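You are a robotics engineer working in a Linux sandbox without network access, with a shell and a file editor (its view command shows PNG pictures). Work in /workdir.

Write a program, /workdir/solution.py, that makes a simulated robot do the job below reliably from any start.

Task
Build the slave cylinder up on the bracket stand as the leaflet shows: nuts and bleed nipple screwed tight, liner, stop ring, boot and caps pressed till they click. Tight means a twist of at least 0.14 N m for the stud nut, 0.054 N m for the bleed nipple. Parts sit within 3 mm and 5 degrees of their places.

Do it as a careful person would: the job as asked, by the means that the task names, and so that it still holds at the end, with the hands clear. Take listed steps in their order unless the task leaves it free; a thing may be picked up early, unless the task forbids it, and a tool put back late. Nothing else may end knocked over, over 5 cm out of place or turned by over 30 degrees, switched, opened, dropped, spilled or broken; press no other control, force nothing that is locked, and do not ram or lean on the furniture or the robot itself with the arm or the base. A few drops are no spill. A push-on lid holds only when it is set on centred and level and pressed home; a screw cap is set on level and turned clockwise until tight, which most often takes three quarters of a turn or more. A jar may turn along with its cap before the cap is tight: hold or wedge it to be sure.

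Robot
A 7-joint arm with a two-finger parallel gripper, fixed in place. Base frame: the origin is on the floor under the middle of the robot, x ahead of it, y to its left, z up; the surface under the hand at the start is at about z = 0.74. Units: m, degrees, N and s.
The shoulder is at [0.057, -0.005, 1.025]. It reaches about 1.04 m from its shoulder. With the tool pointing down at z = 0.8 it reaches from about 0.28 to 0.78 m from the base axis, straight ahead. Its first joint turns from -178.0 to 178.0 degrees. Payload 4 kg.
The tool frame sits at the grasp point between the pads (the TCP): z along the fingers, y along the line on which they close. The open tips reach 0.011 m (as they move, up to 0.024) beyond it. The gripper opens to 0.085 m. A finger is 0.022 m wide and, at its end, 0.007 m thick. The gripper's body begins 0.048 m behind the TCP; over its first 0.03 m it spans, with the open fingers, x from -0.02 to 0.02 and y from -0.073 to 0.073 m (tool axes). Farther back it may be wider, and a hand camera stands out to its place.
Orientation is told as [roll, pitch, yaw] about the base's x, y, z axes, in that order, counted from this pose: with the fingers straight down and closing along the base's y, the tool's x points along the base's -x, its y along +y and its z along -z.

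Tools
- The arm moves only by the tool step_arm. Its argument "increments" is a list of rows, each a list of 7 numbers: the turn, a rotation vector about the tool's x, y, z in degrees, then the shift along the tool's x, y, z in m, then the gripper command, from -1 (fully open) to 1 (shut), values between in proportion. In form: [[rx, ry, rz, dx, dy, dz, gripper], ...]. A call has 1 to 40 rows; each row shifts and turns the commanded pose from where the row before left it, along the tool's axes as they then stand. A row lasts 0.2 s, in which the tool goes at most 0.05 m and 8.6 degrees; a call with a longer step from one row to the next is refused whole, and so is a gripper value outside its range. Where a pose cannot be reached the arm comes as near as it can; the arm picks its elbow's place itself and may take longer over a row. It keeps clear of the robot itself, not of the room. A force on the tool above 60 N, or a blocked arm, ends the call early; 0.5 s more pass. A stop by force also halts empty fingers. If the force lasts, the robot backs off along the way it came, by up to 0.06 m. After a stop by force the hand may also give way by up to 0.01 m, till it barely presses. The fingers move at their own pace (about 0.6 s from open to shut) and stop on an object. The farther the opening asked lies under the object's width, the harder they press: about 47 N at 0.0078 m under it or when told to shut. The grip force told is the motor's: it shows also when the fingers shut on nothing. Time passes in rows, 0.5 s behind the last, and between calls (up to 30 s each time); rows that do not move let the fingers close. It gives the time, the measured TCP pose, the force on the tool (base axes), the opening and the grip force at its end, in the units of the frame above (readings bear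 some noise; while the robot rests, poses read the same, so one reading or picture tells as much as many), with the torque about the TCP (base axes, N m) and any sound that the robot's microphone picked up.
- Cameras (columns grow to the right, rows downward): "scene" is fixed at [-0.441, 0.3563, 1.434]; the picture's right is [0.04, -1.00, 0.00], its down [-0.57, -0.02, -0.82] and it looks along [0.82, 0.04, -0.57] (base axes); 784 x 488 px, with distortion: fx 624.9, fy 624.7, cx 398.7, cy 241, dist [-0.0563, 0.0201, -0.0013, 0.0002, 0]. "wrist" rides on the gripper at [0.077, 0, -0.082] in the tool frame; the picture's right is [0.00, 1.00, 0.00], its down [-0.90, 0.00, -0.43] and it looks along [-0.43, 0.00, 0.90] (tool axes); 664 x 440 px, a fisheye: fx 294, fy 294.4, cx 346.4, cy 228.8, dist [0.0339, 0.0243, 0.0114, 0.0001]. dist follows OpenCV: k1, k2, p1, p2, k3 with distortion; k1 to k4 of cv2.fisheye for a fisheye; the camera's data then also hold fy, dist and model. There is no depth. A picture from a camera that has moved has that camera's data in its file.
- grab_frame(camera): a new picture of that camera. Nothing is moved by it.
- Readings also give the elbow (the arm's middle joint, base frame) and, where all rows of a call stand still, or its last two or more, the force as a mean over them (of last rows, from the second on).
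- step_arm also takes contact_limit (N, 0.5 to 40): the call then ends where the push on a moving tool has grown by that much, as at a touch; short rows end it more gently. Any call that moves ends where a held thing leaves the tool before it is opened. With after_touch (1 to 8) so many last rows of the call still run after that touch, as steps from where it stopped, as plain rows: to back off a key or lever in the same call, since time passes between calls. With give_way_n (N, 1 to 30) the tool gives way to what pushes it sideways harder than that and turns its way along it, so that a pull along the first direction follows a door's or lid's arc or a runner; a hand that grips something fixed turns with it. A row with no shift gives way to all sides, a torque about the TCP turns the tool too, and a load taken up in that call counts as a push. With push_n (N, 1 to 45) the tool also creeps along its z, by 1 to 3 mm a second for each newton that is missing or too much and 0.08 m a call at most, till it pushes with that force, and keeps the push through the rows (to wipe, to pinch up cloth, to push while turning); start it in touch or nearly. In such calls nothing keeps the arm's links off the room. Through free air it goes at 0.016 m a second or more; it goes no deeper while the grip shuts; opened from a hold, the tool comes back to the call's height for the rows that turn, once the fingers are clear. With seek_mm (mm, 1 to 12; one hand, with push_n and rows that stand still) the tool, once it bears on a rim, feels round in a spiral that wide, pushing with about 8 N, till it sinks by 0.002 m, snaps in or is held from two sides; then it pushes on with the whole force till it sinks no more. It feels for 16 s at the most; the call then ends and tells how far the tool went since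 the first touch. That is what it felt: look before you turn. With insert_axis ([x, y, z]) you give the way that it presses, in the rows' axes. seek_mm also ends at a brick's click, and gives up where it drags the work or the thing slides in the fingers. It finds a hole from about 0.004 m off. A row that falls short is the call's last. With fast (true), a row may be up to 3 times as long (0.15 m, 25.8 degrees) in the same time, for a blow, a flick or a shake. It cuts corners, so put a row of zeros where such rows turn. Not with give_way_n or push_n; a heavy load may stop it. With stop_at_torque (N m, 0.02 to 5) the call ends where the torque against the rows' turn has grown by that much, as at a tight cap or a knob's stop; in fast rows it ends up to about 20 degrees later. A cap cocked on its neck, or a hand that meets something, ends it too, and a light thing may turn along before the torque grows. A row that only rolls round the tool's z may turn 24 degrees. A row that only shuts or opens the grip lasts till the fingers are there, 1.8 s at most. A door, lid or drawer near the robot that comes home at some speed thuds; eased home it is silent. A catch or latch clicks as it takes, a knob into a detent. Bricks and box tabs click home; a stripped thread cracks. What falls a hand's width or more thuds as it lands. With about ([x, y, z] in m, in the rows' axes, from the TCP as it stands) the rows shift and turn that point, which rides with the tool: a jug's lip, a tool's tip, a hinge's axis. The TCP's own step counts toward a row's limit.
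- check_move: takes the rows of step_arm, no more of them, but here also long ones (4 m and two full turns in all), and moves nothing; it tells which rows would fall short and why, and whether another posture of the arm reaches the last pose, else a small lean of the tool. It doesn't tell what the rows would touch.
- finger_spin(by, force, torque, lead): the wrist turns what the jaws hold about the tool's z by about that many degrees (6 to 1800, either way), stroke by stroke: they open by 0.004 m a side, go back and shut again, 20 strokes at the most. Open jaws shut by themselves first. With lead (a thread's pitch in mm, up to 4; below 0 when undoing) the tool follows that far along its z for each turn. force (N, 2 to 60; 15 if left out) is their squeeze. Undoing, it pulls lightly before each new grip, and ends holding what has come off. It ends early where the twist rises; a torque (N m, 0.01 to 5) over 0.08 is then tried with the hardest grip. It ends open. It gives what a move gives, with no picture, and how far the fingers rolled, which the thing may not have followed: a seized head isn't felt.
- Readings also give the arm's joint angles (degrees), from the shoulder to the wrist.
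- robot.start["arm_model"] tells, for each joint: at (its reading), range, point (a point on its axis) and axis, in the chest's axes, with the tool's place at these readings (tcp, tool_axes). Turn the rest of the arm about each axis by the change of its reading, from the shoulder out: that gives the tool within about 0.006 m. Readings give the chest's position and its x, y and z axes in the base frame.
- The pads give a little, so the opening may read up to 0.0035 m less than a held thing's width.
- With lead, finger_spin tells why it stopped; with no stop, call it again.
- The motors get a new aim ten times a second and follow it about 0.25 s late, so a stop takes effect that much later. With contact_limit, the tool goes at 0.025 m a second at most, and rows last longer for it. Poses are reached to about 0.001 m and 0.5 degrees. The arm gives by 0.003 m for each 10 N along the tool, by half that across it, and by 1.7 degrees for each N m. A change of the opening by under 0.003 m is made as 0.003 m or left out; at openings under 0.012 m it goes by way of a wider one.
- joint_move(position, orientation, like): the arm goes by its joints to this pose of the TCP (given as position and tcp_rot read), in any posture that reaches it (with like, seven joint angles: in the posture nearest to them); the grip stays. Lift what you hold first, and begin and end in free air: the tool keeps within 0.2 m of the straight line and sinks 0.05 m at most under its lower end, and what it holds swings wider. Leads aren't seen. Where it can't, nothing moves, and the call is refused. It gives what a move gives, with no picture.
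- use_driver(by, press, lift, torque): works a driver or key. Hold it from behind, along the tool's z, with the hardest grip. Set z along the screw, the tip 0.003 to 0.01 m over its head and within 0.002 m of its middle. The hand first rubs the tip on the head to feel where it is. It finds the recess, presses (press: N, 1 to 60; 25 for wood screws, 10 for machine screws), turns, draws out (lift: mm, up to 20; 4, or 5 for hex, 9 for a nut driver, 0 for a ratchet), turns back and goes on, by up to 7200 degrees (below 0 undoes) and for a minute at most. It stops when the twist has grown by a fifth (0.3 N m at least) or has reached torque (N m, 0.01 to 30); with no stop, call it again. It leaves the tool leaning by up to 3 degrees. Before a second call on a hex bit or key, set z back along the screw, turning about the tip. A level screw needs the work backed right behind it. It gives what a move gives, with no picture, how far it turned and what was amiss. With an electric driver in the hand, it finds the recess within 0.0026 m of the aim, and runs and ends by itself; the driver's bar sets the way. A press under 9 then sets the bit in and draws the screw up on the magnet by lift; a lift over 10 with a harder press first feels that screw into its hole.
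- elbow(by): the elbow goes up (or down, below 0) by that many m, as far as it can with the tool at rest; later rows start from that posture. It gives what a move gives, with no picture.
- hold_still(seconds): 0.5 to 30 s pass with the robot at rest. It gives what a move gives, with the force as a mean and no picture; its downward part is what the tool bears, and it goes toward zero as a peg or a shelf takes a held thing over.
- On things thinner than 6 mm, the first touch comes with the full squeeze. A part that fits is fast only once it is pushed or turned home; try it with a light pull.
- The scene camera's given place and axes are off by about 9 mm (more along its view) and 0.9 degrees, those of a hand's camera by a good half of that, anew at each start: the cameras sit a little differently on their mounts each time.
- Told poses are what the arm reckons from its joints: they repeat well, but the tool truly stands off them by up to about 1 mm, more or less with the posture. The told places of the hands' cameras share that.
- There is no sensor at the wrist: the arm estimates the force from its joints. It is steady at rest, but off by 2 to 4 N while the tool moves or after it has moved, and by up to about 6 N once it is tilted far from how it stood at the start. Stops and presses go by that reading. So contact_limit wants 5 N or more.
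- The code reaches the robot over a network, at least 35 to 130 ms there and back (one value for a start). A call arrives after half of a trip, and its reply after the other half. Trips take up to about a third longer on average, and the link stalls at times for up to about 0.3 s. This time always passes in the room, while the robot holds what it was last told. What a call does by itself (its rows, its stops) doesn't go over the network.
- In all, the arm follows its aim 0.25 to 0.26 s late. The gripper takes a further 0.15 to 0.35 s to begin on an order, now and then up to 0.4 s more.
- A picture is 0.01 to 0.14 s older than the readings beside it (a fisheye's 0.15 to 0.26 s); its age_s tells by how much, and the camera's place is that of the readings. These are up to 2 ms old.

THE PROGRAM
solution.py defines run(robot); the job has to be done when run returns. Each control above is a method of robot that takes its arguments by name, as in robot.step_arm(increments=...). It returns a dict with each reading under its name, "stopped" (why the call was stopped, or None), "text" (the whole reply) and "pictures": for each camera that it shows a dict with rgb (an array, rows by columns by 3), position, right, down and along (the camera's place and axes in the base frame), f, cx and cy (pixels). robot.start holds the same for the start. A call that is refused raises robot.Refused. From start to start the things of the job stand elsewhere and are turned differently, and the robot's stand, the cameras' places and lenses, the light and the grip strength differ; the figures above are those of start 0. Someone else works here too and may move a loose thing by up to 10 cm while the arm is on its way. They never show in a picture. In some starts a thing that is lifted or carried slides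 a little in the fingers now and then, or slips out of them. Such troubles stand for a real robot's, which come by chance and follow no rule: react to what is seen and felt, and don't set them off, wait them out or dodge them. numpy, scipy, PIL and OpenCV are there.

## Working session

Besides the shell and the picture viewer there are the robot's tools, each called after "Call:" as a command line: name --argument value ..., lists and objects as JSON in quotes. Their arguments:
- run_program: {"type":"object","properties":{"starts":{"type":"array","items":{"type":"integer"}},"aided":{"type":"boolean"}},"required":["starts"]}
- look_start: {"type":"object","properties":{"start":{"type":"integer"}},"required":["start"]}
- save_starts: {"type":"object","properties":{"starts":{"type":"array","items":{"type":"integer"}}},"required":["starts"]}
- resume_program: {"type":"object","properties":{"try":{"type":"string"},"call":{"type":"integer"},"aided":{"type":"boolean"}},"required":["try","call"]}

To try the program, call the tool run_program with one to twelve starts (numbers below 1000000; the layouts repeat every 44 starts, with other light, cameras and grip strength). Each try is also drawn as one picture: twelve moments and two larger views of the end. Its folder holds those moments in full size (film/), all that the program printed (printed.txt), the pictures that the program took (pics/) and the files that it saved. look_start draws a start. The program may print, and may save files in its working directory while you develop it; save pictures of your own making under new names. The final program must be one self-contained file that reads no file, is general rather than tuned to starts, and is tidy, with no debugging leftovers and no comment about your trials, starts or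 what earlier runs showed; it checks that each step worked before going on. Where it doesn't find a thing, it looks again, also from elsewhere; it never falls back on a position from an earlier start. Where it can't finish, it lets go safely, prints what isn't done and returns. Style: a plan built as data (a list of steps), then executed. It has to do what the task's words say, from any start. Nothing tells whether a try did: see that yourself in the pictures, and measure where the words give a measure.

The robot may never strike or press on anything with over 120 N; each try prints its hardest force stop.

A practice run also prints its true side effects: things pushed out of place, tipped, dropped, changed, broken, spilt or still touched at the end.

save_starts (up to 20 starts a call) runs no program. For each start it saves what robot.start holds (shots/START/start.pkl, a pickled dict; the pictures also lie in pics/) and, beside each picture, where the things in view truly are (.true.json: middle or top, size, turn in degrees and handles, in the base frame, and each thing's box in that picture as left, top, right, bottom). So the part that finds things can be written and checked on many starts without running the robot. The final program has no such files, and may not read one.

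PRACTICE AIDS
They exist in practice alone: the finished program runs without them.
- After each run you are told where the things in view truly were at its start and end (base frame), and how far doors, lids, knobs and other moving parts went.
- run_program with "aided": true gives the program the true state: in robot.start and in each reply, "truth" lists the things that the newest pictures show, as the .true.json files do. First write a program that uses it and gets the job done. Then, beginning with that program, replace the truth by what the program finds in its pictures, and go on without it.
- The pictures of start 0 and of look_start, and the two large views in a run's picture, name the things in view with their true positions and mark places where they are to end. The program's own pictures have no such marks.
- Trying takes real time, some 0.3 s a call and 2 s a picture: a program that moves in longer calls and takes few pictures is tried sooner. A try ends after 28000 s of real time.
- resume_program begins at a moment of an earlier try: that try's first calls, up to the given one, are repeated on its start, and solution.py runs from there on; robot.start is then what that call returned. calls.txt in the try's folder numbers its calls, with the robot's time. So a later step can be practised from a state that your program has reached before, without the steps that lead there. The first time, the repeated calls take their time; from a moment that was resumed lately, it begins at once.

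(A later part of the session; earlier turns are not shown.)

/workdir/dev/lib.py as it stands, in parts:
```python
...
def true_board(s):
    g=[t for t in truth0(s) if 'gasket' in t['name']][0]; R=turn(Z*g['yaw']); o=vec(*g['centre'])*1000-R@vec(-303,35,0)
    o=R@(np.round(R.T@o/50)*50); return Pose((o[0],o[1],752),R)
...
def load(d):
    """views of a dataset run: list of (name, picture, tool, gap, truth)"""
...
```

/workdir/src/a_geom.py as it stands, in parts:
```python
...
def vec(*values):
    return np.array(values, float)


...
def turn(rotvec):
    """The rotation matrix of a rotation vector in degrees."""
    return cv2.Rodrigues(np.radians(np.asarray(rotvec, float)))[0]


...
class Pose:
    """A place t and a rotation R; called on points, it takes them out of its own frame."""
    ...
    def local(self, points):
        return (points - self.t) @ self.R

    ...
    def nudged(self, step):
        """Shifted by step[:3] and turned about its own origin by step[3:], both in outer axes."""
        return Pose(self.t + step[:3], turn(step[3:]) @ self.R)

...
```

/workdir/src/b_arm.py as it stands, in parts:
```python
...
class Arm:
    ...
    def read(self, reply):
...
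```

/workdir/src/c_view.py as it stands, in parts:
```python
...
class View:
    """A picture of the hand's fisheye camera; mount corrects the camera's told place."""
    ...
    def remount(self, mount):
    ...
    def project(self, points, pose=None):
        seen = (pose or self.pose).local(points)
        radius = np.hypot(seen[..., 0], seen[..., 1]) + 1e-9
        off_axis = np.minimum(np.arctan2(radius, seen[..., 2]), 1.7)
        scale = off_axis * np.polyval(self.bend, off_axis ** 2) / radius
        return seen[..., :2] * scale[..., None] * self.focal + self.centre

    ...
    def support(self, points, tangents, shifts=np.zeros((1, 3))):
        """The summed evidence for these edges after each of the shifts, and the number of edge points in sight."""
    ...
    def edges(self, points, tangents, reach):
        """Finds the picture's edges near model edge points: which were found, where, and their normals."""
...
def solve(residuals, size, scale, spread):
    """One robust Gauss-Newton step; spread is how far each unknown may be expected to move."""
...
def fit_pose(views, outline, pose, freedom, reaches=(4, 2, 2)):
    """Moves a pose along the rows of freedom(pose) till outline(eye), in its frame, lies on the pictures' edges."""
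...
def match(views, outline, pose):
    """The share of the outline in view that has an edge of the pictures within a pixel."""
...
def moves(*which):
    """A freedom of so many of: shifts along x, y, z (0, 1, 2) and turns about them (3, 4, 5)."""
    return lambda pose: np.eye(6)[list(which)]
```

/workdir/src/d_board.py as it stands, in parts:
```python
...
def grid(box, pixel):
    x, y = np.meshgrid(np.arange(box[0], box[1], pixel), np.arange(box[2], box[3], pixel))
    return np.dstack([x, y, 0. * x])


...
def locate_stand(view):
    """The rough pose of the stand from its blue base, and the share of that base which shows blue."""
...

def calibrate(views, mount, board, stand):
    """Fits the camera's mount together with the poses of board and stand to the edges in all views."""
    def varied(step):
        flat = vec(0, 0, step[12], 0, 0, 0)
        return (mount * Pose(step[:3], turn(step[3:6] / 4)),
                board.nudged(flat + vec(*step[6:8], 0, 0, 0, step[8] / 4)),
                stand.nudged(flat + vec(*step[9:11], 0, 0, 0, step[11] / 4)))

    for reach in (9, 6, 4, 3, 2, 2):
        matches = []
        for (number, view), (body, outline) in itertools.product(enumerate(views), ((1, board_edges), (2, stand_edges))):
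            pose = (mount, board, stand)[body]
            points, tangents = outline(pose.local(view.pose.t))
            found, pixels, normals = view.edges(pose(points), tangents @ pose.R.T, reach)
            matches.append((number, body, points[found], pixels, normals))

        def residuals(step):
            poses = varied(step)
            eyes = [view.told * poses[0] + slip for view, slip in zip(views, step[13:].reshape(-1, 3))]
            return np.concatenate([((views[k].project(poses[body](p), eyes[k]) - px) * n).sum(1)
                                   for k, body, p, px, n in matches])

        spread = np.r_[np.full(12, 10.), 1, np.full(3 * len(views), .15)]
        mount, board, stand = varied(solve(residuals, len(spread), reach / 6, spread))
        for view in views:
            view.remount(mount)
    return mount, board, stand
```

```bash
cd /workdir; cat src/k_work.py src/l_plan.py; cat dev/hook.py dev/r1.py dev/d3.py dev/t_c2.py dev/lib.py dev/mk.sh dev/d2.py dev/t_s.py dev/t_plan.py dev/fake.py
```

```text
# ---------------------------------------------------------------- handling the parts

class Fitter(Cell):
    """The robot as it takes the parts, sets them in and fastens them."""

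    def lower(self, goal):
        """Goes slowly to a pose till something is in the way; tells how far short of it the hand stays."""
        arm = self.arm
        for _ in range(3):
            before = arm.pose.t
            if arm.move(goal, step=3, contact_limit=6):
                return 0
            if 'force' not in arm.stopped:
                raise Trouble(f'a move was stopped: {arm.stopped}')
            if norm(arm.pose.t - before) < 1:
                break
        return norm(goal.t - arm.pose.t)

    def holding(self, part):
        return self.arm.squeeze > 2.5 and -4.5 < self.arm.gap - part.kind.grip.width < 2.5

    def grasp_for(self, part, goal):
        loose = [other for other in self.parts if other.seen and not other.seat and other is not part]
        return choose_grasp(part, goal, self.prisms(part, *loose), [p for other in loose for p in other.prisms()] + [self.leaflet])

    def take(self, part, grasp):
        """Hovers over a part, looks once more from there, grips it and lifts it."""
        kind, pose = part.kind, part.seen.pose
        rise = Z * (lift_needed(pose * grasp.hold, kind.grip.width - 4, part.prisms()) + HOVER)
        self.travel(pose * grasp.hold + rise, grasp.opening)
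        view = self.look()
        pose = fit_pose([view], kind.shape.outline, pose, moves(0, 1, 5))
        score, count = rate(kind.shape, [view], pose)
        if score[0] < (kind.plain - .1) * count or norm(pose.t - part.seen.pose.t) > 3:
            raise Trouble(f'the {kind.name} is no longer where it was')
        tool = pose * grasp.hold
        self.go(tool + rise)
        if self.lower(tool) > 1.5:
            raise Trouble(f'something is in the way of the {kind.name}')
        self.go(kind.grip.width - kind.grip.squeeze, still=1)
        if not self.holding(part):
            raise Trouble(f'the {kind.name} is not gripped')
        self.load = grasp.hold.local(kind.shape.hull[::3])
        self.go(tool + rise, step=15)

    def gauge(self, view, guide):
        """Refits the stand, with all that is on it, and then the guiding part to a view."""
        stand = fit_pose([view], stand_edges, self.stand, moves(0, 1, 2, 5), (6, 3, 2, 2))
        if match([view], stand_edges, stand) < .25 or abs(stand.t[2] - self.board.t[2]) > 2.5:
            raise Trouble('the stand is no longer where it was')
        for part in self.parts:
            if part.seat:
                part.seen.pose = stand * self.stand.inverse() * part.seen.pose
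        self.stand = stand
        if guide:
            guide.seen.pose = fit_pose([view], guide.kind.shape.outline, guide.seen.pose, moves(0, 1, 5), (3, 2, 2))

    def frame(self, guide):
        """The frame in which places on the stand count: the stand's own, moved as far as the guiding part is off its seat."""
        return guide.seen.pose * guide.seat.inverse() if guide else self.stand

    def set_down(self, part, grasp, slack, guide=None, on_stand=False):
        """Carries the held part to where it is let go, lowers it to within slack of that, and lets go."""
        kind, arm, pose = part.kind, self.arm, grasp.release
        part.seen = None
        rise = Z * (lift_needed(pose * grasp.hold, arm.gap, self.prisms(), self.load) + 10)
        self.travel(pose * grasp.hold + rise)
        view = self.look()
        if not self.holding(part):
            raise Trouble(f'the {kind.name} slipped out')
        if on_stand:
            before = self.frame(guide)
            self.gauge(view, guide)
            pose = self.frame(guide) * before.inverse() * pose
        tool = pose * grasp.hold
        self.go(tool + rise)
        short = self.lower(tool)
        if short > slack:
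            raise Trouble(f'the {kind.name} does not go in')
        self.load, part.seen = None, Sighting(pose + Z * short, 'standing')
        self.go(min(WIDE, kind.grip.width + 6))
        self.go(arm.aim + Z * (lift_needed(arm.aim, kind.grip.width - 4, part.prisms()) + 8), step=15)

    def spare_places(self, part, attitude):
        """A goal on the free stretch of the board before the stand, where the part stands upright or lies on its side."""
        shape, prisms = part.kind.shape, [p for other in self.parts if other.seen and other is not part for p in other.prisms()]
        spots = [self.board((x, y, 0)) for y in (-140, -175) for x in (150, 90, 30, -30)]
        spot = max(spots, key=lambda place: min(70, distances(place, prisms)[0].min()))
        tipped = np.eye(3) if attitude == 'standing' else turn(Y * 90)
        height = -(shape.hull @ tipped[2]).min()
        rolls = (0,) if attitude == 'standing' else (0, 180)
        return Goal([Pose(spot + Z * height, turn(Z * a) @ tipped) * spun(roll) for a in range(0, 360, 20) for roll in rolls], (.2, 1.5))

    def lay_anew(self, part):
        """Sets a part down again, upright if that can be done and else on its side."""
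        for attitude in ('standing', 'lying'):
            grasp = self.grasp_for(part, self.spare_places(part, attitude))
            if grasp:
                self.take(part, grasp)
                self.set_down(part, grasp, 3)
                part.seen.attitude = attitude
                return
        raise Trouble(f'the {part.kind.name} cannot be gripped where it is')

    def upright(self, place, gap, spins, *without):
        """The easiest pose with the fingers straight down and their tips at a place, closing at one of these turns on the stand."""
        prisms, options = self.prisms(*without), []
        for spin in spins:
            tool = Pose(place + Z * tip_reach(gap), self.stand.R @ turn(Z * spin) @ FINGERS_DOWN)
            cost = strain(tool, 30)
            if cost is not None and clearance(tool + Z, gap, prisms, enough=1) > 0:
                options.append((cost + angle(tool.x, self.arm.aim.x) / 180, tool))
        if not options:
            raise Trouble('there is no room for the hand')
        return min(options, key=lambda option: option[0])[1]

    def press(self, part, gap):
        """Presses a part home with the finger tips this far apart, ever harder till it clicks."""
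        arm, shape = self.arm, part.kind.shape
        tool = self.upright(part.seen.pose(Z * shape.height / 2), gap, range(0, 360, 15), part)
        self.travel(tool + Z * 14, gap)
        self.lower(tool + -Z * 12)
        resting = arm.force[2]
        for _ in range(14):
            if 'snap' in arm.heard or 'click' in arm.heard:
                return self.go(tool + Z * 14)
            if arm.force[2] - resting > 48:
                break
            self.go(arm.aim + -Z * 2, still=1)
        self.go(tool + Z * 14)
        raise Trouble(f'the {part.kind.name} does not click')

    def screw(self, part, stroke, tips, travel, pitch, torque):
        """Runs a part down its thread in strokes about its axis, then tightens it."""
        arm, grip = self.arm, part.kind.grip
        shut, wide = grip.width - grip.squeeze, grip.width + 6
        seat = self.stand * part.seat
        foot = vec(*part.seen.pose.t[:2], seat.t[2] - part.kind.shape.height / 2)
        start = self.upright(foot + Z * (tips + travel), grip.width, (stroke / 2, 180 + stroke / 2), part)
        if norm(start.t - arm.aim.t) > 5 or angle(start.x, arm.aim.x) > 3:
            self.travel(start + Z * 14, wide)
        self.go(wide)
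        if self.lower(start) > 2:
            raise Trouble(f'something is in the way of the {part.kind.name}')
        strokes = travel / pitch * 360 / stroke
        for done in range(0, math.ceil(strokes) + 20, 5):
            for k in range(5):
                low = start + -Z * travel * min(1, (done + k) / strokes)
                goals = (goals if k else []) + [wide, low, shut, low * spun(stroke)]
            self.go(*goals)
            if done + 5 > strokes - 6:
                self.go(wide, low * spun(stroke / 4))
                arm.read(arm.robot.finger_spin(by=stroke / 2, lead=pitch, torque=torque))
                arm.aim, arm.opening = arm.pose, arm.gap
                if 'torque' in (arm.stopped or ''):
                    return self.go(wide, arm.aim + Z * 25)
        raise Trouble(f'the {part.kind.name} does not get tight')

    def fit(self, step):
        part = next(part for part in self.parts if part.kind is step.kind and not part.seat)
        guide = next((other for other in self.parts if other.kind is step.guide), None)
        seat = Pose(vec(*step.place) + Z * part.kind.shape.height / 2)
        for _ in range(4):
            self.locate(part)
            goal = Goal([self.frame(guide) * seat * spun(spin) for spin in step.spins], step.drop)
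            grasp = self.grasp_for(part, goal)
            if grasp:
                break
            self.lay_anew(part)
        self.take(part, grasp)
        self.set_down(part, grasp, goal.poses[0].t[2] + step.drop[1] + .7 - grasp.release.t[2], guide, on_stand=True)
        part.seat = seat
        if not step.fasten:
            part.seen.pose = Pose((self.frame(guide) * seat).t, part.seen.pose.R)
        else:
            step.fasten(self, part)
            part.seen.pose = Pose((self.frame(guide) * seat).t, part.seen.pose.R)


# ---------------------------------------------------------------- the plan

@dataclass
class Step:
    """Fitting a part.

    place: where its foot ends, in the stand's frame. drop: how far above that it may be let go, at least and at most.
    guide: the fitted part that it goes in or on. spins: the turns about its axis that will do. fasten: what is then done to it.
    """
    kind: Kind
    place: tuple
    drop: tuple
    guide: Kind = None
    spins: tuple = range(0, 360, 15)
    fasten: callable = None


def bore(height, x=0., y=0.):
    return SMALL_BORE[0] + x, SMALL_BORE[1] + y, height


def pressed(gap):
    return functools.partial(Fitter.press, gap=gap)


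def screwed(**how):
    return functools.partial(Fitter.screw, **how)


PLAN = [
    Step(GASKET, bore(BRACKET_TOP), (.5, 9), spins=(0,)),
    Step(LINER, (*BIG_BORE[:2], 52.2), (1, 10), fasten=pressed(65)),
    Step(BARREL, bore(17.2), (-.5, 1.5), spins=(0,)),
    *(Step(WASHER, bore(76.4, x), (.3, 8)) for x in STUDS),
    *(Step(NUT, bore(78.9, x), (6, 8), spins=(30, 210), fasten=screwed(stroke=60, tips=1.6, travel=6.6, pitch=1.25, torque=.2))
      for x in STUDS),
    Step(SPRING, bore(23.2), (35, 72), BARREL),
    Step(SEAL, bore(57), (25, 41), BARREL),
    Step(PISTON, bore(66.6), (1, 29), BARREL),
    Step(RING, bore(91.6), (1.5, 6), BARREL, fasten=pressed(0)),
    Step(NIPPLE, bore(78.3, y=BOSS[1]), (3, 8), BARREL),
    Step(CAP, bore(96.5, y=BOSS[1]), (1, 5), NIPPLE, fasten=pressed(0)),
    Step(ROD, bore(80), (0, 4), BARREL),
    Step(BOOT, bore(91), (1, 5), BARREL, fasten=pressed(10.5)),
    Step(TIP, bore(144), (1, 6), ROD, fasten=pressed(0)),
]


def run(robot):
    fitter = Fitter(robot)
    views = fitter.survey()
    for part in fitter.parts:
        part.seen = fitter.search(part, views)
    for step in PLAN:
        fitter.fit(step)

# ---- dev hook: records pictures and a log
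import pickle as _pk, time as _tm, traceback as _tb, copy as _cp
np.set_printoptions(suppress=True,linewidth=200,precision=1)
_TAG=['']; _C=[None]; _N=[0]; _PIC=[0]
_TRUE={'gasket':'flange gasket','liner':'steel liner','barrel':'cylinder barrel','washer':'thick washer','nut':'stud nut','spring':'return spring','cup seal':'cup seal','piston':'cylinder piston','stop ring':'brass stop ring','bleed nipple':'bleed nipple','red cap':'red dust cap','rod':'clutch rod','boot':'rubber boot','blue tip':'blue rod tip'}
def _log(*a):
    with open('log.txt','a') as f: print('%4d %6.0f'%(_N[0],_C[0].arm.reply['t'] if _C[0] else 0),*a,file=f)
def _tip(c):
    a=c.arm; return 'tip %s tilt %.0f gap %.1f sq %.0f F %s %s %s'%(c.stand.local(a.pose((0,0,tip_reach(a.gap)))) if c.stand else '',tilt(a.pose),a.gap,a.squeeze,a.force,(a.stopped or '')[:70],a.heard)
def _truth(c,kind):
    return [(c.stand.local(vec(*t['centre'])*1000),t['tilt'],t['yaw']) for t in (getattr(c,'truth',None) or []) if t['name']==_TRUE[kind.name]]
_init=Cell.__init__
def _init2(self,robot):
    class P:
        Refused=robot.Refused; start=robot.start
        def __getattr__(s,n):
            f=getattr(robot,n)
            def g(**k):
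                _N[0]+=1; r=f(**k)
                if n!='grab_frame' and (r.get('heard') or (r.get('stopped') and 'changed by as much' not in r['stopped'])): _log('   !',n,r.get('stopped'),r.get('heard'))
                return r
            return g
    _init(self,P()); _C[0]=self
Cell.__init__=_init2
_look=Cell.look
def _look2(self):
    r=self.arm.robot.grab_frame(camera='wrist'); p=dict(r['pictures']['wrist'])
    self.arm.picture=lambda: r['pictures']['wrist']
    v=_look(self); p['rgb']=cv2.imencode('.png',p['rgb'])[1]
    st=dict(mount=(self.mount.t,self.mount.R),wood=self.wood,board=self.board and (self.board.t,self.board.R),stand=self.stand and (self.stand.t,self.stand.R),parts=[(q.kind.name,q.seen and (q.seen.pose.t,q.seen.pose.R,q.seen.attitude),q.seat and q.seat.t) for q in self.parts],hold=getattr(self,'hold',None) and (self.hold.t,self.hold.R))
    with open('data.pkl','ab') as f: _pk.dump(dict(name=_TAG[0],pic=p,t=self.arm.pose.t,R=self.arm.pose.R,gap=self.arm.gap,truth=r.get('truth'),q=self.arm.joints,time=self.arm.reply['t'],state=st,call=_N[0]),f)
    self.truth=r.get('truth'); _PIC[0]+=1
    return v
Cell.look=_look2
def _save(c):
    pp=lambda p:p and (p.t,p.R)
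    _pk.dump(dict(mount=pp(c.mount),board=pp(c.board),stand=pp(c.stand),leaflet=c.leaflet,wood=c.wood,aim=pp(c.arm.aim),opening=c.arm.opening,parts=[(q.seen and (pp(q.seen.pose),q.seen.attitude),pp(q.seat)) for q in c.parts]),open('state%04d.pkl'%_N[0],'wb'))
def _restore(robot,path):
    d=_pk.load(open(path,'rb')); P=lambda p:p and Pose(*p); c=Fitter(robot); _N[0]=int(path[-8:-4])
    c.mount,c.board,c.stand,c.leaflet,c.wood,c.arm.aim,c.arm.opening=P(d['mount']),P(d['board']),P(d['stand']),d['leaflet'],d['wood'],P(d['aim']),d['opening']
    for q,(s,seat) in zip(c.parts,d['parts']): q.seen,q.seat=s and Sighting(P(s[0]),s[1]),P(seat)
    return c
def _wrap(name,info=None):
    f=getattr(Fitter,name)
    def g(self,*a,**k):
        part=a[0] if a and hasattr(a[0],'kind') else None; old=_TAG[0]
        if part: _TAG[0]=f'{name} {part.kind.name}'
        t0=_tm.process_time()
        try: r=f(self,*a,**k)
        except Trouble as e:
            if not getattr(e,'told',0): _log('TROUBLE',_TAG[0],e,'|',_tip(self),'pic',_PIC[0]-1,_truth(self,part.kind) if part else ''); e.told=1
            raise
        finally: _TAG[0]=old
        _log(name,part.kind.name if part else '',info(self,r,*a) if info else _tip(self),'cpu %.0f'%(_tm.process_time()-t0),'pic',_PIC[0]-1)
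        if name in('fit','survey'): _save(self)
        return r
    setattr(Fitter,name,g)
def _seen(c,r,part,*a):
    s=part.seen
    return '%s %s %s tilt %.0f q %.2f lead %.0f true %s'%(r,s.attitude,c.stand.local(s.pose.t),angle(s.pose.z,Z),s.quality,s.lead,_truth(c,part.kind)) if s else 'none'
def _gr(c,g,part,goal):
    return 'cost %.1f tilt %.0f->%.0f open %.0f drop %.1f'%(g.cost,tilt(part.seen.pose*g.hold),tilt(g.release*g.hold),g.opening,g.release.t[2]-goal.poses[0].t[2]) if g else None
for _n,_i in dict(survey=lambda *a:'',find=_seen,inspect=_seen,grasp_for=_gr,take=None,set_down=None,press=None,screw=None,fit=lambda *a:'',check=_seen,sits=_seen,regauge=None,in_hand=None,
    lower=lambda c,r,*a:'short %.1f '%r+_tip(c),gauge=lambda c,r,v,g:'stand %s match %.2f guide %s'%(c.board.local(c.stand.t),match([v],stand_edges,c.stand),g and c.stand.local(g.seen.pose.t)-g.seat.t)).items():
    if hasattr(Fitter,_n): _wrap(_n,_i)
def run(robot):
    f=Fitter(robot); views=f.survey()
    for part in f.parts: part.seen=f.search(part,views)
    _save(f)
    try:
        for step in PLAN[:12]:
            f.fit(step)
            part=[p for p in f.parts if p.kind is step.kind and p.seat][-1]
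            _TAG[0]='after '+part.kind.name
            f.travel(f.viewpoint(vec(*part.seen.pose.t[:2],max(part.seen.pose.t[2],852 if step.guide else 0)),Z+.01*f.arm.aim.x if step.guide else None,45,past=[p for p in f.parts if p.seat]),WIDE); f.look()
            _log('AFTER',part.kind.name,_truth(f,part.kind)); _save(f)
    except Trouble as e: print('gave up',e)
from lib import *
KN={k.name:k for k in PLAINEST_FIRST}
PP=lambda p:p and Pose(*p[:2])
def recs(run):
    f=open(glob.glob(f'/workdir/runs/{run}*/data.pkl')[0] if not os.path.exists(f'/workdir/runs/{run}/data.pkl') else f'/workdir/runs/{run}/data.pkl','rb'); E=[]
    while f.peek(1): E.append(pickle.load(f))
    return E
def view(e,mount=None):
    p=dict(e['pic']); p['rgb']=cv2.imdecode(p['rgb'],1); s=e['state']
    v=View(p,Pose(e['t'],e['R']),e['gap'],mount or PP(s['mount'])); v.board,v.wood=PP(s['board']),s['wood']; v.truth=e['truth']; v.stand=PP(s['stand']); return v
def over(e,k=1):
    v=view(e); im=v.rgb.clip(0,255).astype(np.uint8).copy(); im=cv2.resize(im,None,fx=k,fy=k,interpolation=cv2.INTER_CUBIC); pr=lambda P:(v.project(P)+.5)*k-.5
    if v.stand:
        for o,p in ((stand_edges,v.stand),(board_edges,v.board)): dots(im,pr(p(o(p.local(v.pose.t))[0])),(0,255,0),.7)
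    for n,s,seat in e['state']['parts']:
        if s: p=PP(s); P=p(KN[n].shape.outline(p.local(v.pose.t))[0]); dots(im,pr(P[v.sees(P)]),(255,0,255),.6)
    cv2.putText(im,e['name'],(5,15),0,.5,(255,255,0),1); return im
def sheet(ims,cols,path='/workdir/pics/t.png'):
    ims=ims+[ims[0]*0]*(-len(ims)%cols); cv2.imwrite(path,np.vstack([np.hstack(ims[i:i+cols]) for i in range(0,len(ims),cols)])[...,::-1])
if __name__=='__main__':
    ims=[]
    for a in sys.argv[1:]:
        r,ks=a.split(':'); E=recs(r); ims+=[over(E[int(k)]) for k in ks.split(',')]
    sheet(ims,min(3 if len(ims)>4 else 2,len(ims)))
from d3 import *
ims=[]
for r in sys.argv[1:]:
    E=recs(r)[:7]; V=[view(e,Pose()) for e in E]; st,sh=locate_stand(V[0]); tb=true_board(int(r.split('start')[1]))
    print(r,'rough',tb.local(st.t),bearing(tb.R.T@st.x),sh)
    m,b,s=calibrate(V,Pose(),st,st); print(m.t,Rotation.from_matrix(m.R).as_rotvec(degrees=True),tb.local(b.t),tb.local(s.t),match(V,board_edges,b),match(V,stand_edges,s))
    for v in V[:3]:
        im=v.rgb.clip(0,255).astype(np.uint8).copy()
        for o,p in ((stand_edges,s),(board_edges,b)): dots(im,v.project(p(o(p.local(v.pose.t))[0])),(0,255,0),.9)
        ims.append(im)
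sheet(ims,3)
import glob,pickle,json,sys,time,os
exec(''.join(open(f).read() for f in sorted(glob.glob('/workdir/src/*.py'))))
from mont import mont
np.set_printoptions(suppress=True,linewidth=200,precision=2)
def truth0(s):
    th={}
    for c in('scene','wrist'):
        for t in json.load(open(f'/workdir/shots/{s%44}/pics/000_{c}.true.json'))['things']: th[(t['name'],tuple(t.get('centre',[])))]=t
    return list(th.values())
def true_board(s):
    g=[t for t in truth0(s) if 'gasket' in t['name']][0]; R=turn(Z*g['yaw']); o=vec(*g['centre'])*1000-R@vec(-303,35,0)
    o=R@(np.round(R.T@o/50)*50); return Pose((o[0],o[1],752),R)
def blocks_on(v,im,blocks,proj):
    for b in blocks:
        for i,j in itertools.combinations(range(8),2):
            if bin(i^j).count('1')==1:
                q=proj(v.tool(np.linspace(b[i],b[j],8))); cv2.polylines(im,[(q*16).astype(np.int32)],False,(255,0,255),1,cv2.LINE_AA,4)
CAM=Pose((77,0,-82),np.array([[0,1,0],[-.9023,0,-.4311],[-.4311,0,.9023]]).T)
def load(d):
    """views of a dataset run: list of (name, picture, tool, gap, truth)"""
    out=[]
    if os.path.exists(d+'/data.pkl'):
        f=open(d+'/data.pkl','rb'); E=[]
        while f.peek(1):
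            e=pickle.load(f); E+=e if isinstance(e,list) else [e]
        for e in E:
            p=dict(e['pic']); p['rgb']=cv2.imdecode(p['rgb'],1); out.append((e['name'],p,Pose(e['t'],e['R']),e['gap'],e.get('truth')))
        return out
    for f in sorted(glob.glob(d+'/pics/*_wrist.json'))[1:]:
        j=json.load(open(f)); j['rgb']=cv2.imread(f[:-4]+'png')[...,::-1]
        v=View(j,Pose(),85,Pose()); out.append((f[-14:-11],j,v.told*CAM.inverse(),85.,None))
    return out
def draw(v,im,pts,col=(255,0,255),k=1):
    for q in v.project(pts): cv2.circle(im,tuple(((q+.5)*k*16-8).astype(int).tolist()),12,col,-1,cv2.LINE_AA,4)
def cal(s): return [Pose(t,R) for t,R in pickle.load(open('/workdir/dev/cal.pkl','rb'))[s]]
def crop(v,c,size,out,im=None):
    """pinhole-like crop about point c, size mm wide"""
    q=v.project(c); r=size/2/norm(c-v.pose.t)*v.focal[0]; k=out/(2*r)
    M=np.array([[k,0,out/2-k*q[0]],[0,k,out/2-k*q[1]]])
    return cv2.warpAffine(v.rgb if im is None else im,M,(out,out),flags=cv2.INTER_CUBIC).clip(0,255).astype(np.uint8),(lambda P:v.project(P)*k+M[:,2])
def dots(im,q,col=(255,0,255),r=1):
    for p in q: cv2.circle(im,tuple((p*16).astype(int).tolist()),int(r*16),col,-1,cv2.LINE_AA,4)
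def load3(names,d='/workdir/runs/009_start3'):
    out=[]
    for n in names:
        e=pickle.load(open(f'{d}/{n}.pkl','rb')); out.append((n,e['pic'],Pose(e['p']*1000,e['R']),e['o']['finger_gap']*1000,None))
    return out
def draw_prisms(im,pr,prisms,foot=752,col=(255,0,255)):
    for x,y,top,c,s,r,a,b,sl in prisms:
        if a>600 or b>600: continue
        A=np.arange(0,361,10); P=np.array([heading(k)*r+vec(a*np.sign(math.cos(math.radians(k+1))),b*np.sign(math.sin(math.radians(k+1))),0) for k in A])
        P=np.vstack([np.linspace(p,q,8) for p,q in zip(P,np.roll(P,-1,0))])
        z=np.minimum(top,740+sl*(P[:,1]+b)) if sl else top
        W=P@np.array([[c,s,0],[-s,c,0],[0,0,1]])+(x,y,0); W[:,2]=z
        cv2.polylines(im,[(pr(W)*16).astype(np.int32)],False,col,1,cv2.LINE_AA,4)
TRUE={'gasket':'flange gasket','liner':'steel liner','barrel':'cylinder barrel','washer':'thick washer','nut':'stud nut','spring':'return spring','cup seal':'cup seal','piston':'cylinder piston','stop ring':'brass stop ring','bleed nipple':'bleed nipple','red cap':'red dust cap','rod':'clutch rod','boot':'rubber boot','blue tip':'blue rod tip'}
def survey_views(s,d=None):
    m,b,st=cal(s); D=load(d or f'/workdir/runs/019_start{s}'); n=8 if s==32 else 7
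    V=[View(p,t,g,m) for _,p,t,g,_ in D[n-7:n]]; w=wood_colour(V,b)
    def mk(e):
        v=View(e[1],e[2],e[3],m); v.board,v.wood=b,w; return v
    for v in V: v.board,v.wood=b,w
    return V,b,st,D[n:],mk
#!/bin/bash
# mk.sh extra.py : src/a..  + extra -> solution.py
cd /workdir; cat "$@" > solution.py; python3 -c "import ast;ast.parse(open('solution.py').read())"
from lib import *
KN={k.name:k for k in PLAINEST_FIRST}
def ds(s,run='020'):
    d=f'/workdir/runs/{run}_start{s}'
    m,b,st=[Pose(t,R) for t,R in pickle.load(open(d+'/cal.pkl','rb'))]
    D=load(d); sv=[e for e in D if e[0]=='']
    V=[View(p,t,g,m) for _,p,t,g,_ in sv[-7:]]; w=wood_colour(V,b)
    def mk(e):
        v=View(e[1],e[2],e[3],m); v.board,v.wood=b,w; v.truth=e[4]; return v
    for v in V: v.board,v.wood=b,w
    return V,b,st,[e for e in D if e[0]],mk
def tcentre(v,kind,near):
    c=[vec(*t['centre'])*1000 for t in v.truth if t['name']==TRUE[kind.name]]
    return min(c,key=lambda p:norm(p-near)) if c else None
from d2 import *
from fake import FakeRobot
for s in map(int,sys.argv[1:]):
    V,b,st,D,mk=ds(s); c=Cell(FakeRobot(s)); c.board,c.stand,c.leaflet=b,st,locate_leaflet(V,b); T=truth0(s)
    for p in c.parts:
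        p.seen=c.search(p,V)
        tt=[vec(*t['centre'])*1000 for t in T if t['name']==TRUE[p.kind.name]]
        if not p.seen:
            print(s,p.kind.name,'MISSING',[b.local(x) for x in colour_peaks(p.kind,V,b,5)],[b.local(t) for t in tt])
            for t in tt:
                sh=sorted((v for v in V if v.sees(t)),key=lambda v:norm(v.pose.t-t)); f=examine(p.kind,sh[:3],t,10,b,c.supports()); print('   at truth',f.quality,len(sh))
        else: print(s,p.kind.name,p.seen.attitude,'q %.2f'%p.seen.quality,'err %.1f'%min([norm(t-p.seen.pose.t) for t in tt] or [-1]),end='; ')
    print()
# offline planner check from survey data
from d2 import *
from fake import FakeRobot
def cell(s):
    if os.path.exists(f'/workdir/runs/020_start{s}'): V,b,st,D,mk=ds(s)
    else: V,b,st,D,mk=survey_views(s)
    c=Fitter(FakeRobot(s)); c.board,c.stand,c.leaflet=b,st,locate_leaflet(V,b)
    for p in c.parts: p.seen=c.search(p,V)
    return c
def show(g,part,goal,t0):
    tool=part.seen.pose*g.hold; rel=g.release*g.hold
    return 'cost %.1f tilt %.0f->%.0f open %.0f drop %.1f tipz %.1f  %.1fs'%(g.cost,tilt(tool),tilt(rel),g.opening,g.release.t[2]-goal.poses[0].t[2],tool((0,0,tip_reach(part.kind.grip.width)))[2]-752,time.time()-t0)
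if __name__=='__main__':
  for s in map(int,sys.argv[1:]):
    c=cell(s); print('--',s)
    for step in PLAN:
        part=next(p for p in c.parts if p.kind is step.kind and not p.seat); guide=next((o for o in c.parts if o.kind is step.guide),None)
        seat=Pose(vec(*step.place)+Z*part.kind.shape.height/2)
        if part.seen is None: print(part.kind.name,'missing')
        else:
          for k in range(3):
            goal=Goal([c.frame(guide)*seat*spun(a) for a in step.spins],step.drop); t0=time.time()
            g=c.grasp_for(part,goal)
            if g: print('%-13s %-8s'%(part.kind.name,part.seen.attitude),show(g,part,goal,t0)); break
            for att in ('standing','lying'):
                goal=c.spare_places(part,att); g=c.grasp_for(part,goal)
                if g: print('%-13s %-8s %3.0f RELAY %s'%(part.kind.name,part.seen.attitude,angle(part.seen.pose.z,Z),att),show(g,part,goal,t0)); part.seen=Sighting(g.release,att); break
            else: print(part.kind.name,part.seen.attitude,'NO GRASP',c.board.local(part.seen.pose.t),'%.1fs'%(time.time()-t0)); break
        part.seat=seat; part.seen=Sighting(c.stand*seat,'standing')
from lib import *
class FakeRobot:
    """kinematic stand-in for dry runs of the planner"""
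    class Refused(Exception): pass
    def __init__(s,start):
        s.start=pickle.load(open(f'/workdir/shots/{start}/start.pkl','rb')); a=Arm(s); s.p=a.pose; s.gap=a.gap; s.t=0; s.q=a.joints; s.hold=0
    def rep(s):
        return {'position':list(s.p.t/1000),'tcp_rot':list(Rotation.from_matrix(s.p.R@FINGERS_DOWN).as_euler('xyz',degrees=True)),'joint angles':list(s.q),'ft_force':[0,0,0],'finger_gap':max(s.gap,s.hold)/1000,'grasp_force':0,'stopped':None,'t':s.t}
    def step_arm(s,increments,**k):
        assert len(increments)<=40
        for r in increments:
            assert norm(vec(*r[3:6]))<=.05 and (norm(vec(*r[:3]))<=8.6 or (norm(vec(*r[:2],*r[3:6]))==0 and abs(r[2])<=24)),r
            s.p=s.p*Pose(vec(*r[3:6])*1000,turn(r[:3])); s.gap=(1-r[6])*42.5; s.t+=.2
        s.t+=.6; return s.rep()
    def joint_move(s,position,orientation,like):
        s.p=Pose(vec(*position)*1000,Rotation.from_euler('xyz',orientation,degrees=True).as_matrix()@FINGERS_DOWN); s.q=vec(*like); s.t+=3; return s.rep()
```

```bash
cd /workdir/dev; python3 t_c2.py 021_start4 021_start6; ls /workdir/runs | tr '\n' ' '
```

```text
021_start4 rough [-19.64  -3.09   0.  ] -1.7956277467215665e-14 0.3978912
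[ 4.5  -6.33  1.48] [-0.76 -0.03 -0.21] [-18.42  -6.16  -0.02] [-17.14   0.23  -0.02] 0.3629191321499014 0.22485946283572766
021_start6 rough [-4.62 -7.4   0.  ] -1.7956277467215665e-14 0.34334293
[-0.4  -4.44  9.93] [-0.17  0.67  0.1 ] [-2.8  -0.26  0.02] [-1.75 -3.14  0.02] 0.4175824175824176 0.33496332518337407
002_start1 005_start3 006_start3 007_start3 008_start3 009_start3 010_start3 011_start3 012_start3 013_start3 014_start3 015_start3 016_start3 017_start3 019_start0 019_start12 019_start13 019_start15 019_start17 019_start26 019_start32 019_start33 019_start36 019_start38 019_start39 019_start7 020_start12 020_start13 020_start15 020_start17 020_start36 020_start7 021_start3 021_start4 021_start6 021_start8 
```

View /workdir/pics/t.png

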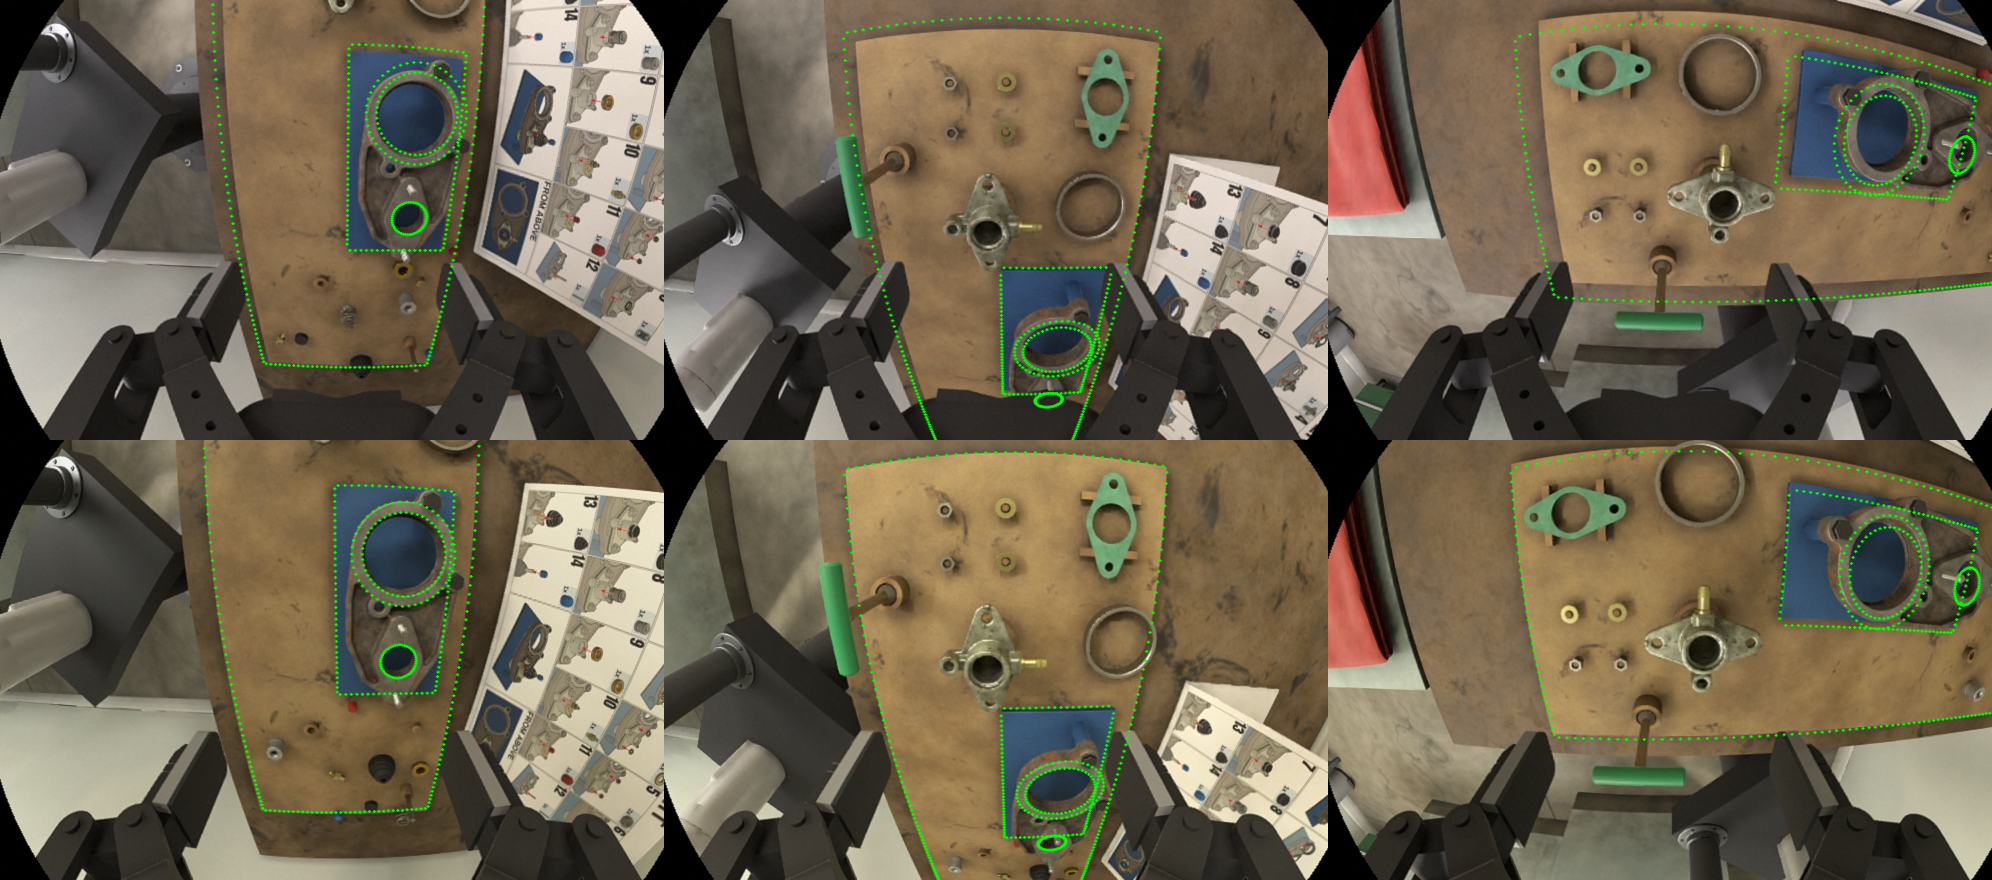

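```bash
cd /workdir; python3 - <<'E'
import re
s=open('src/d_board.py').read()
old=s[s.index('def calibrate'):]
new='''def sought(view, outline, pose, reach):
    """The pose shifted to where the view speaks most for the outline, and fitted there."""
    points, tangents = outline(pose.local(view.pose.t))
    points, tangents = pose(points), tangents @ pose.R.T
    shift = max(grid((-reach, reach + 1, -reach, reach + 1), 2.5).reshape(-1, 3),
                key=lambda shift: view.support(points + shift, tangents)[0][0])
    return fit_pose([view], outline, pose + shift, moves(0, 1, 2, 5), (6, 4, 3))


def calibrate(views, mount, board, stand):
    """Fits the camera's mount together with the poses of board and stand to the edges in all views.

    It begins with the stand alone, sought in each view by itself. With board None, the board is taken to lie under it.
    """
    def varied(step):
        flat = vec(0, 0, step[12], 0, 0, 0)
        return (mount * Pose(step[:3], turn(step[3:6] / 4)),
                (board or stand).nudged(flat + vec(*step[6:8], 0, 0, 0, step[8] / 4)),
                stand.nudged(flat + vec(*step[9:11], 0, 0, 0, step[11] / 4)))

    for reach in (0, 0, 9, 6, 4, 3, 2, 2):
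        matches = []
        for (number, view), (body, outline) in itertools.product(enumerate(views), ((2, stand_edges), (1, board_edges))[:1 + bool(reach)]):
            pose = varied(np.zeros(13))[body] if reach else sought(view, outline, stand, 35)
            points, tangents = outline(pose.local(view.pose.t))
            found, pixels, normals = view.edges(pose(points), tangents @ pose.R.T, reach or 2)
            matches.append((number, body, points[found], pixels, normals))

        def residuals(step):
            poses = varied(step)
            eyes = [view.told * poses[0] + slip for view, slip in zip(views, step[13:].reshape(-1, 3))]
            return np.concatenate([((views[k].project(poses[body](p), eyes[k]) - px) * n).sum(1)
                                   for k, body, p, px, n in matches])

        spread = np.r_[np.full(3, 5.), np.full(3, 2.), np.full(6, 10.), 1, np.full(3 * len(views), .15)]
        mount, fitted, stand = varied(solve(residuals, len(spread), reach / 6 or 2, spread))
        board = fitted if reach else board
        for view in views:
            view.remount(mount)
    return mount, board, stand
'''
s=s.replace(old,new); open('src/d_board.py','w').write(s)
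E
cat > dev/t_c3.py <<'E'
from d3 import *
rng=np.random.default_rng(0)
for d in sorted(glob.glob('/workdir/runs/019_*')+glob.glob('/workdir/runs/02[01]_*')):
    s=int(d.split('start')[1]); D=load(d)
    if '019_' in d: n=8 if s==32 else 7; D=D[n-7:n]
    elif '020_' in d: D=[e for e in D if e[0]==''][-7:]
    else: D=D[:7]
    out=[]
    for k in range(2):
        m0=Pose() if k==0 else Pose(rng.normal(0,3,3),turn(rng.normal(0,.3,3)))
        V=[View(p,t,g,m0) for _,p,t,g,_ in D]; st,sh=locate_stand(V[0]); tb=true_board(s); t0=time.time()
        if k: st=st.nudged(vec(*rng.normal(0,6,2),0,0,0,rng.normal(0,1.5)))
        m,b,x=calibrate(V,m0,None,st); out.append('%s %s %s %.2f %.2f'%(m.t.round(1),tb.local(b.t).round(1),b.local(x.t).round(1)[:2],match(V,board_edges,b),match(V,stand_edges,x)))
    print(d[-11:],*out,'%.1fs'%(time.time()-t0),sep=' | ')
E
cd dev; python3 t_c3.py
```

```text
/019_start0 | [3.  4.2 0.5] [ 0.9  0.2 -0.2] [ 0.1 -0.1] 0.94 0.74 | [3.  4.2 0.6] [ 0.9  0.2 -0.2] [ 0.  -0.1] 0.94 0.74 | 2.6s
019_start12 | [1.  2.3 6.3] [1.1 0.1 0.3] [-0.2  0.1] 0.88 0.68 | [1.1 2.3 6.4] [1.1 0.1 0.3] [-0.2  0. ] 0.88 0.67 | 2.7s
019_start13 | [-1.2  4.8 -3.1] [-0.3 -0.5 -0. ] [0.1 0. ] 0.86 0.65 | [-1.2  4.7 -3.1] [-0.3 -0.5 -0. ] [0.1 0. ] 0.85 0.66 | 2.6s
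019_start15 | [ -3.1  -0.1 -12. ] [ 0.4 -0.4 -0.2] [-0.  -0.1] 0.96 0.74 | [ -3.1  -0.1 -11.9] [ 0.4 -0.4 -0.3] [-0.  -0.1] 0.97 0.75 | 2.6s
019_start17 | [-2.3  1.9 -5.4] [ 0.7  0.  -0.4] [-0.1 -0.1] 0.90 0.70 | [-2.3  1.8 -5.3] [ 0.8  0.  -0.5] [-0.  -0.1] 0.89 0.68 | 2.6s
019_start26 | [-0.6  1.2 -1.3] [0.2 0.5 0.2] [-0.  -0.1] 0.92 0.74 | [-0.6  1.2 -1.2] [0.2 0.5 0.1] [-0.  -0.1] 0.92 0.74 | 2.6s
019_start32 | [-1.1  3.1  2. ] [ 0.2 -0.2 -0.1] [-0.2  0. ] 0.92 0.65 | [-1.1  3.1  2. ] [ 0.2 -0.2 -0.1] [-0.1  0. ] 0.91 0.65 | 2.6s
019_start33 | [-1.5  1.1  0.4] [ 1.2  0.3 -0.1] [0.1 0.2] 0.92 0.72 | [-1.5  1.1  0.4] [ 1.2  0.3 -0. ] [0.1 0.2] 0.92 0.74 | 2.6s
019_start36 | [ 1.1 -1.4 -2.5] [ 0.  -0.4  0.1] [-0.   0.3] 0.93 0.73 | [ 1.2 -1.5 -2.3] [ 0.  -0.4 -0.1] [-0.   0.3] 0.93 0.73 | 2.7s
019_start38 | [4.5 1.6 3.8] [ 0.7 -0.1  0.2] [-0. -0.] 0.87 0.66 | [4.5 1.7 3.7] [ 0.7 -0.1  0.3] [-0. -0.] 0.88 0.67 | 2.9s
019_start39 | [-2.8  2.  -8. ] [-0.3  0.1 -0.5] [-0.1 -0.1] 0.93 0.73 | [-2.8  2.1 -8.1] [-0.3  0.1 -0.4] [-0.1 -0.1] 0.92 0.73 | 2.5s
/019_start7 | [2.1 4.9 2.5] [ 1.2  0.3 -0. ] [ 0.  -0.2] 0.92 0.66 | [2.  4.9 2.6] [ 1.2  0.2 -0.1] [-0.  -0.2] 0.92 0.68 | 2.5s
020_start12 | [1.2 2.5 6.3] [1.2 0.1 0.3] [-0.1  0. ] 0.89 0.67 | [1.2 2.5 6.3] [1.2 0.1 0.4] [-0.1  0. ] 0.89 0.67 | 2.4s
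020_start13 | [-1.2  4.7 -3. ] [-0.3 -0.6 -0.1] [0. 0.] 0.85 0.68 | [-1.2  4.7 -2.9] [-0.3 -0.6 -0.2] [0. 0.] 0.86 0.69 | 2.5s
020_start15 | [ -3.1  -0.1 -11.5] [ 0.4 -0.3 -0.6] [-0.  -0.1] 0.97 0.76 | [ -3.1  -0.  -11.6] [ 0.4 -0.3 -0.5] [-0.  -0.1] 0.97 0.76 | 2.5s
020_start17 | [-2.5  2.2 -5.4] [ 0.8 -0.  -0.2] [-0.1 -0.1] 0.90 0.68 | [-2.4  2.1 -5.4] [ 0.8 -0.  -0.3] [-0.1 -0.1] 0.90 0.67 | 2.4s
020_start36 | [ 1.2 -1.4 -2.5] [-0.  -0.4  0. ] [-0.   0.2] 0.93 0.74 | [ 1.2 -1.4 -2.6] [ 0.  -0.4  0.2] [-0.   0.2] 0.93 0.73 | 2.4s
/020_start7 | [2.  4.9 2.5] [1.2 0.2 0. ] [ 0.  -0.2] 0.92 0.68 | [2.  5.  2.4] [1.2 0.2 0.2] [ 0.  -0.2] 0.92 0.67 | 2.4s
/021_start3 | [-2.9 -0.3 -7.6] [-0.  -0.2 -0.2] [-0.1  0.1] 0.94 0.76 | [-2.9 -0.4 -7.4] [-0.  -0.2 -0.4] [-0.1  0.1] 0.95 0.76 | 2.4s
/021_start4 | [ 3.  10.3 -5.2] [ 1.  -0.1 -0.3] [-0.1 -0.1] 0.92 0.73 | [ 3.  10.3 -5.1] [ 1.  -0.  -0.3] [-0.1 -0.1] 0.92 0.73 | 2.4s
/021_start6 | [ 5.8 -0.1 11.1] [0.3 0.7 0.3] [-0.  -0.3] 0.90 0.71 | [ 5.8 -0.2 11.2] [0.3 0.7 0.1] [-0.  -0.2] 0.91 0.70 | 2.5s
/021_start8 | [ 2.8  0.3 -5.3] [ 0.5 -0.3 -0.5] [ 0.1 -0. ] 0.91 0.70 | [ 2.8  0.3 -5.3] [ 0.5 -0.3 -0.4] [ 0.1 -0. ] 0.91 0.71 | 2.5s
```

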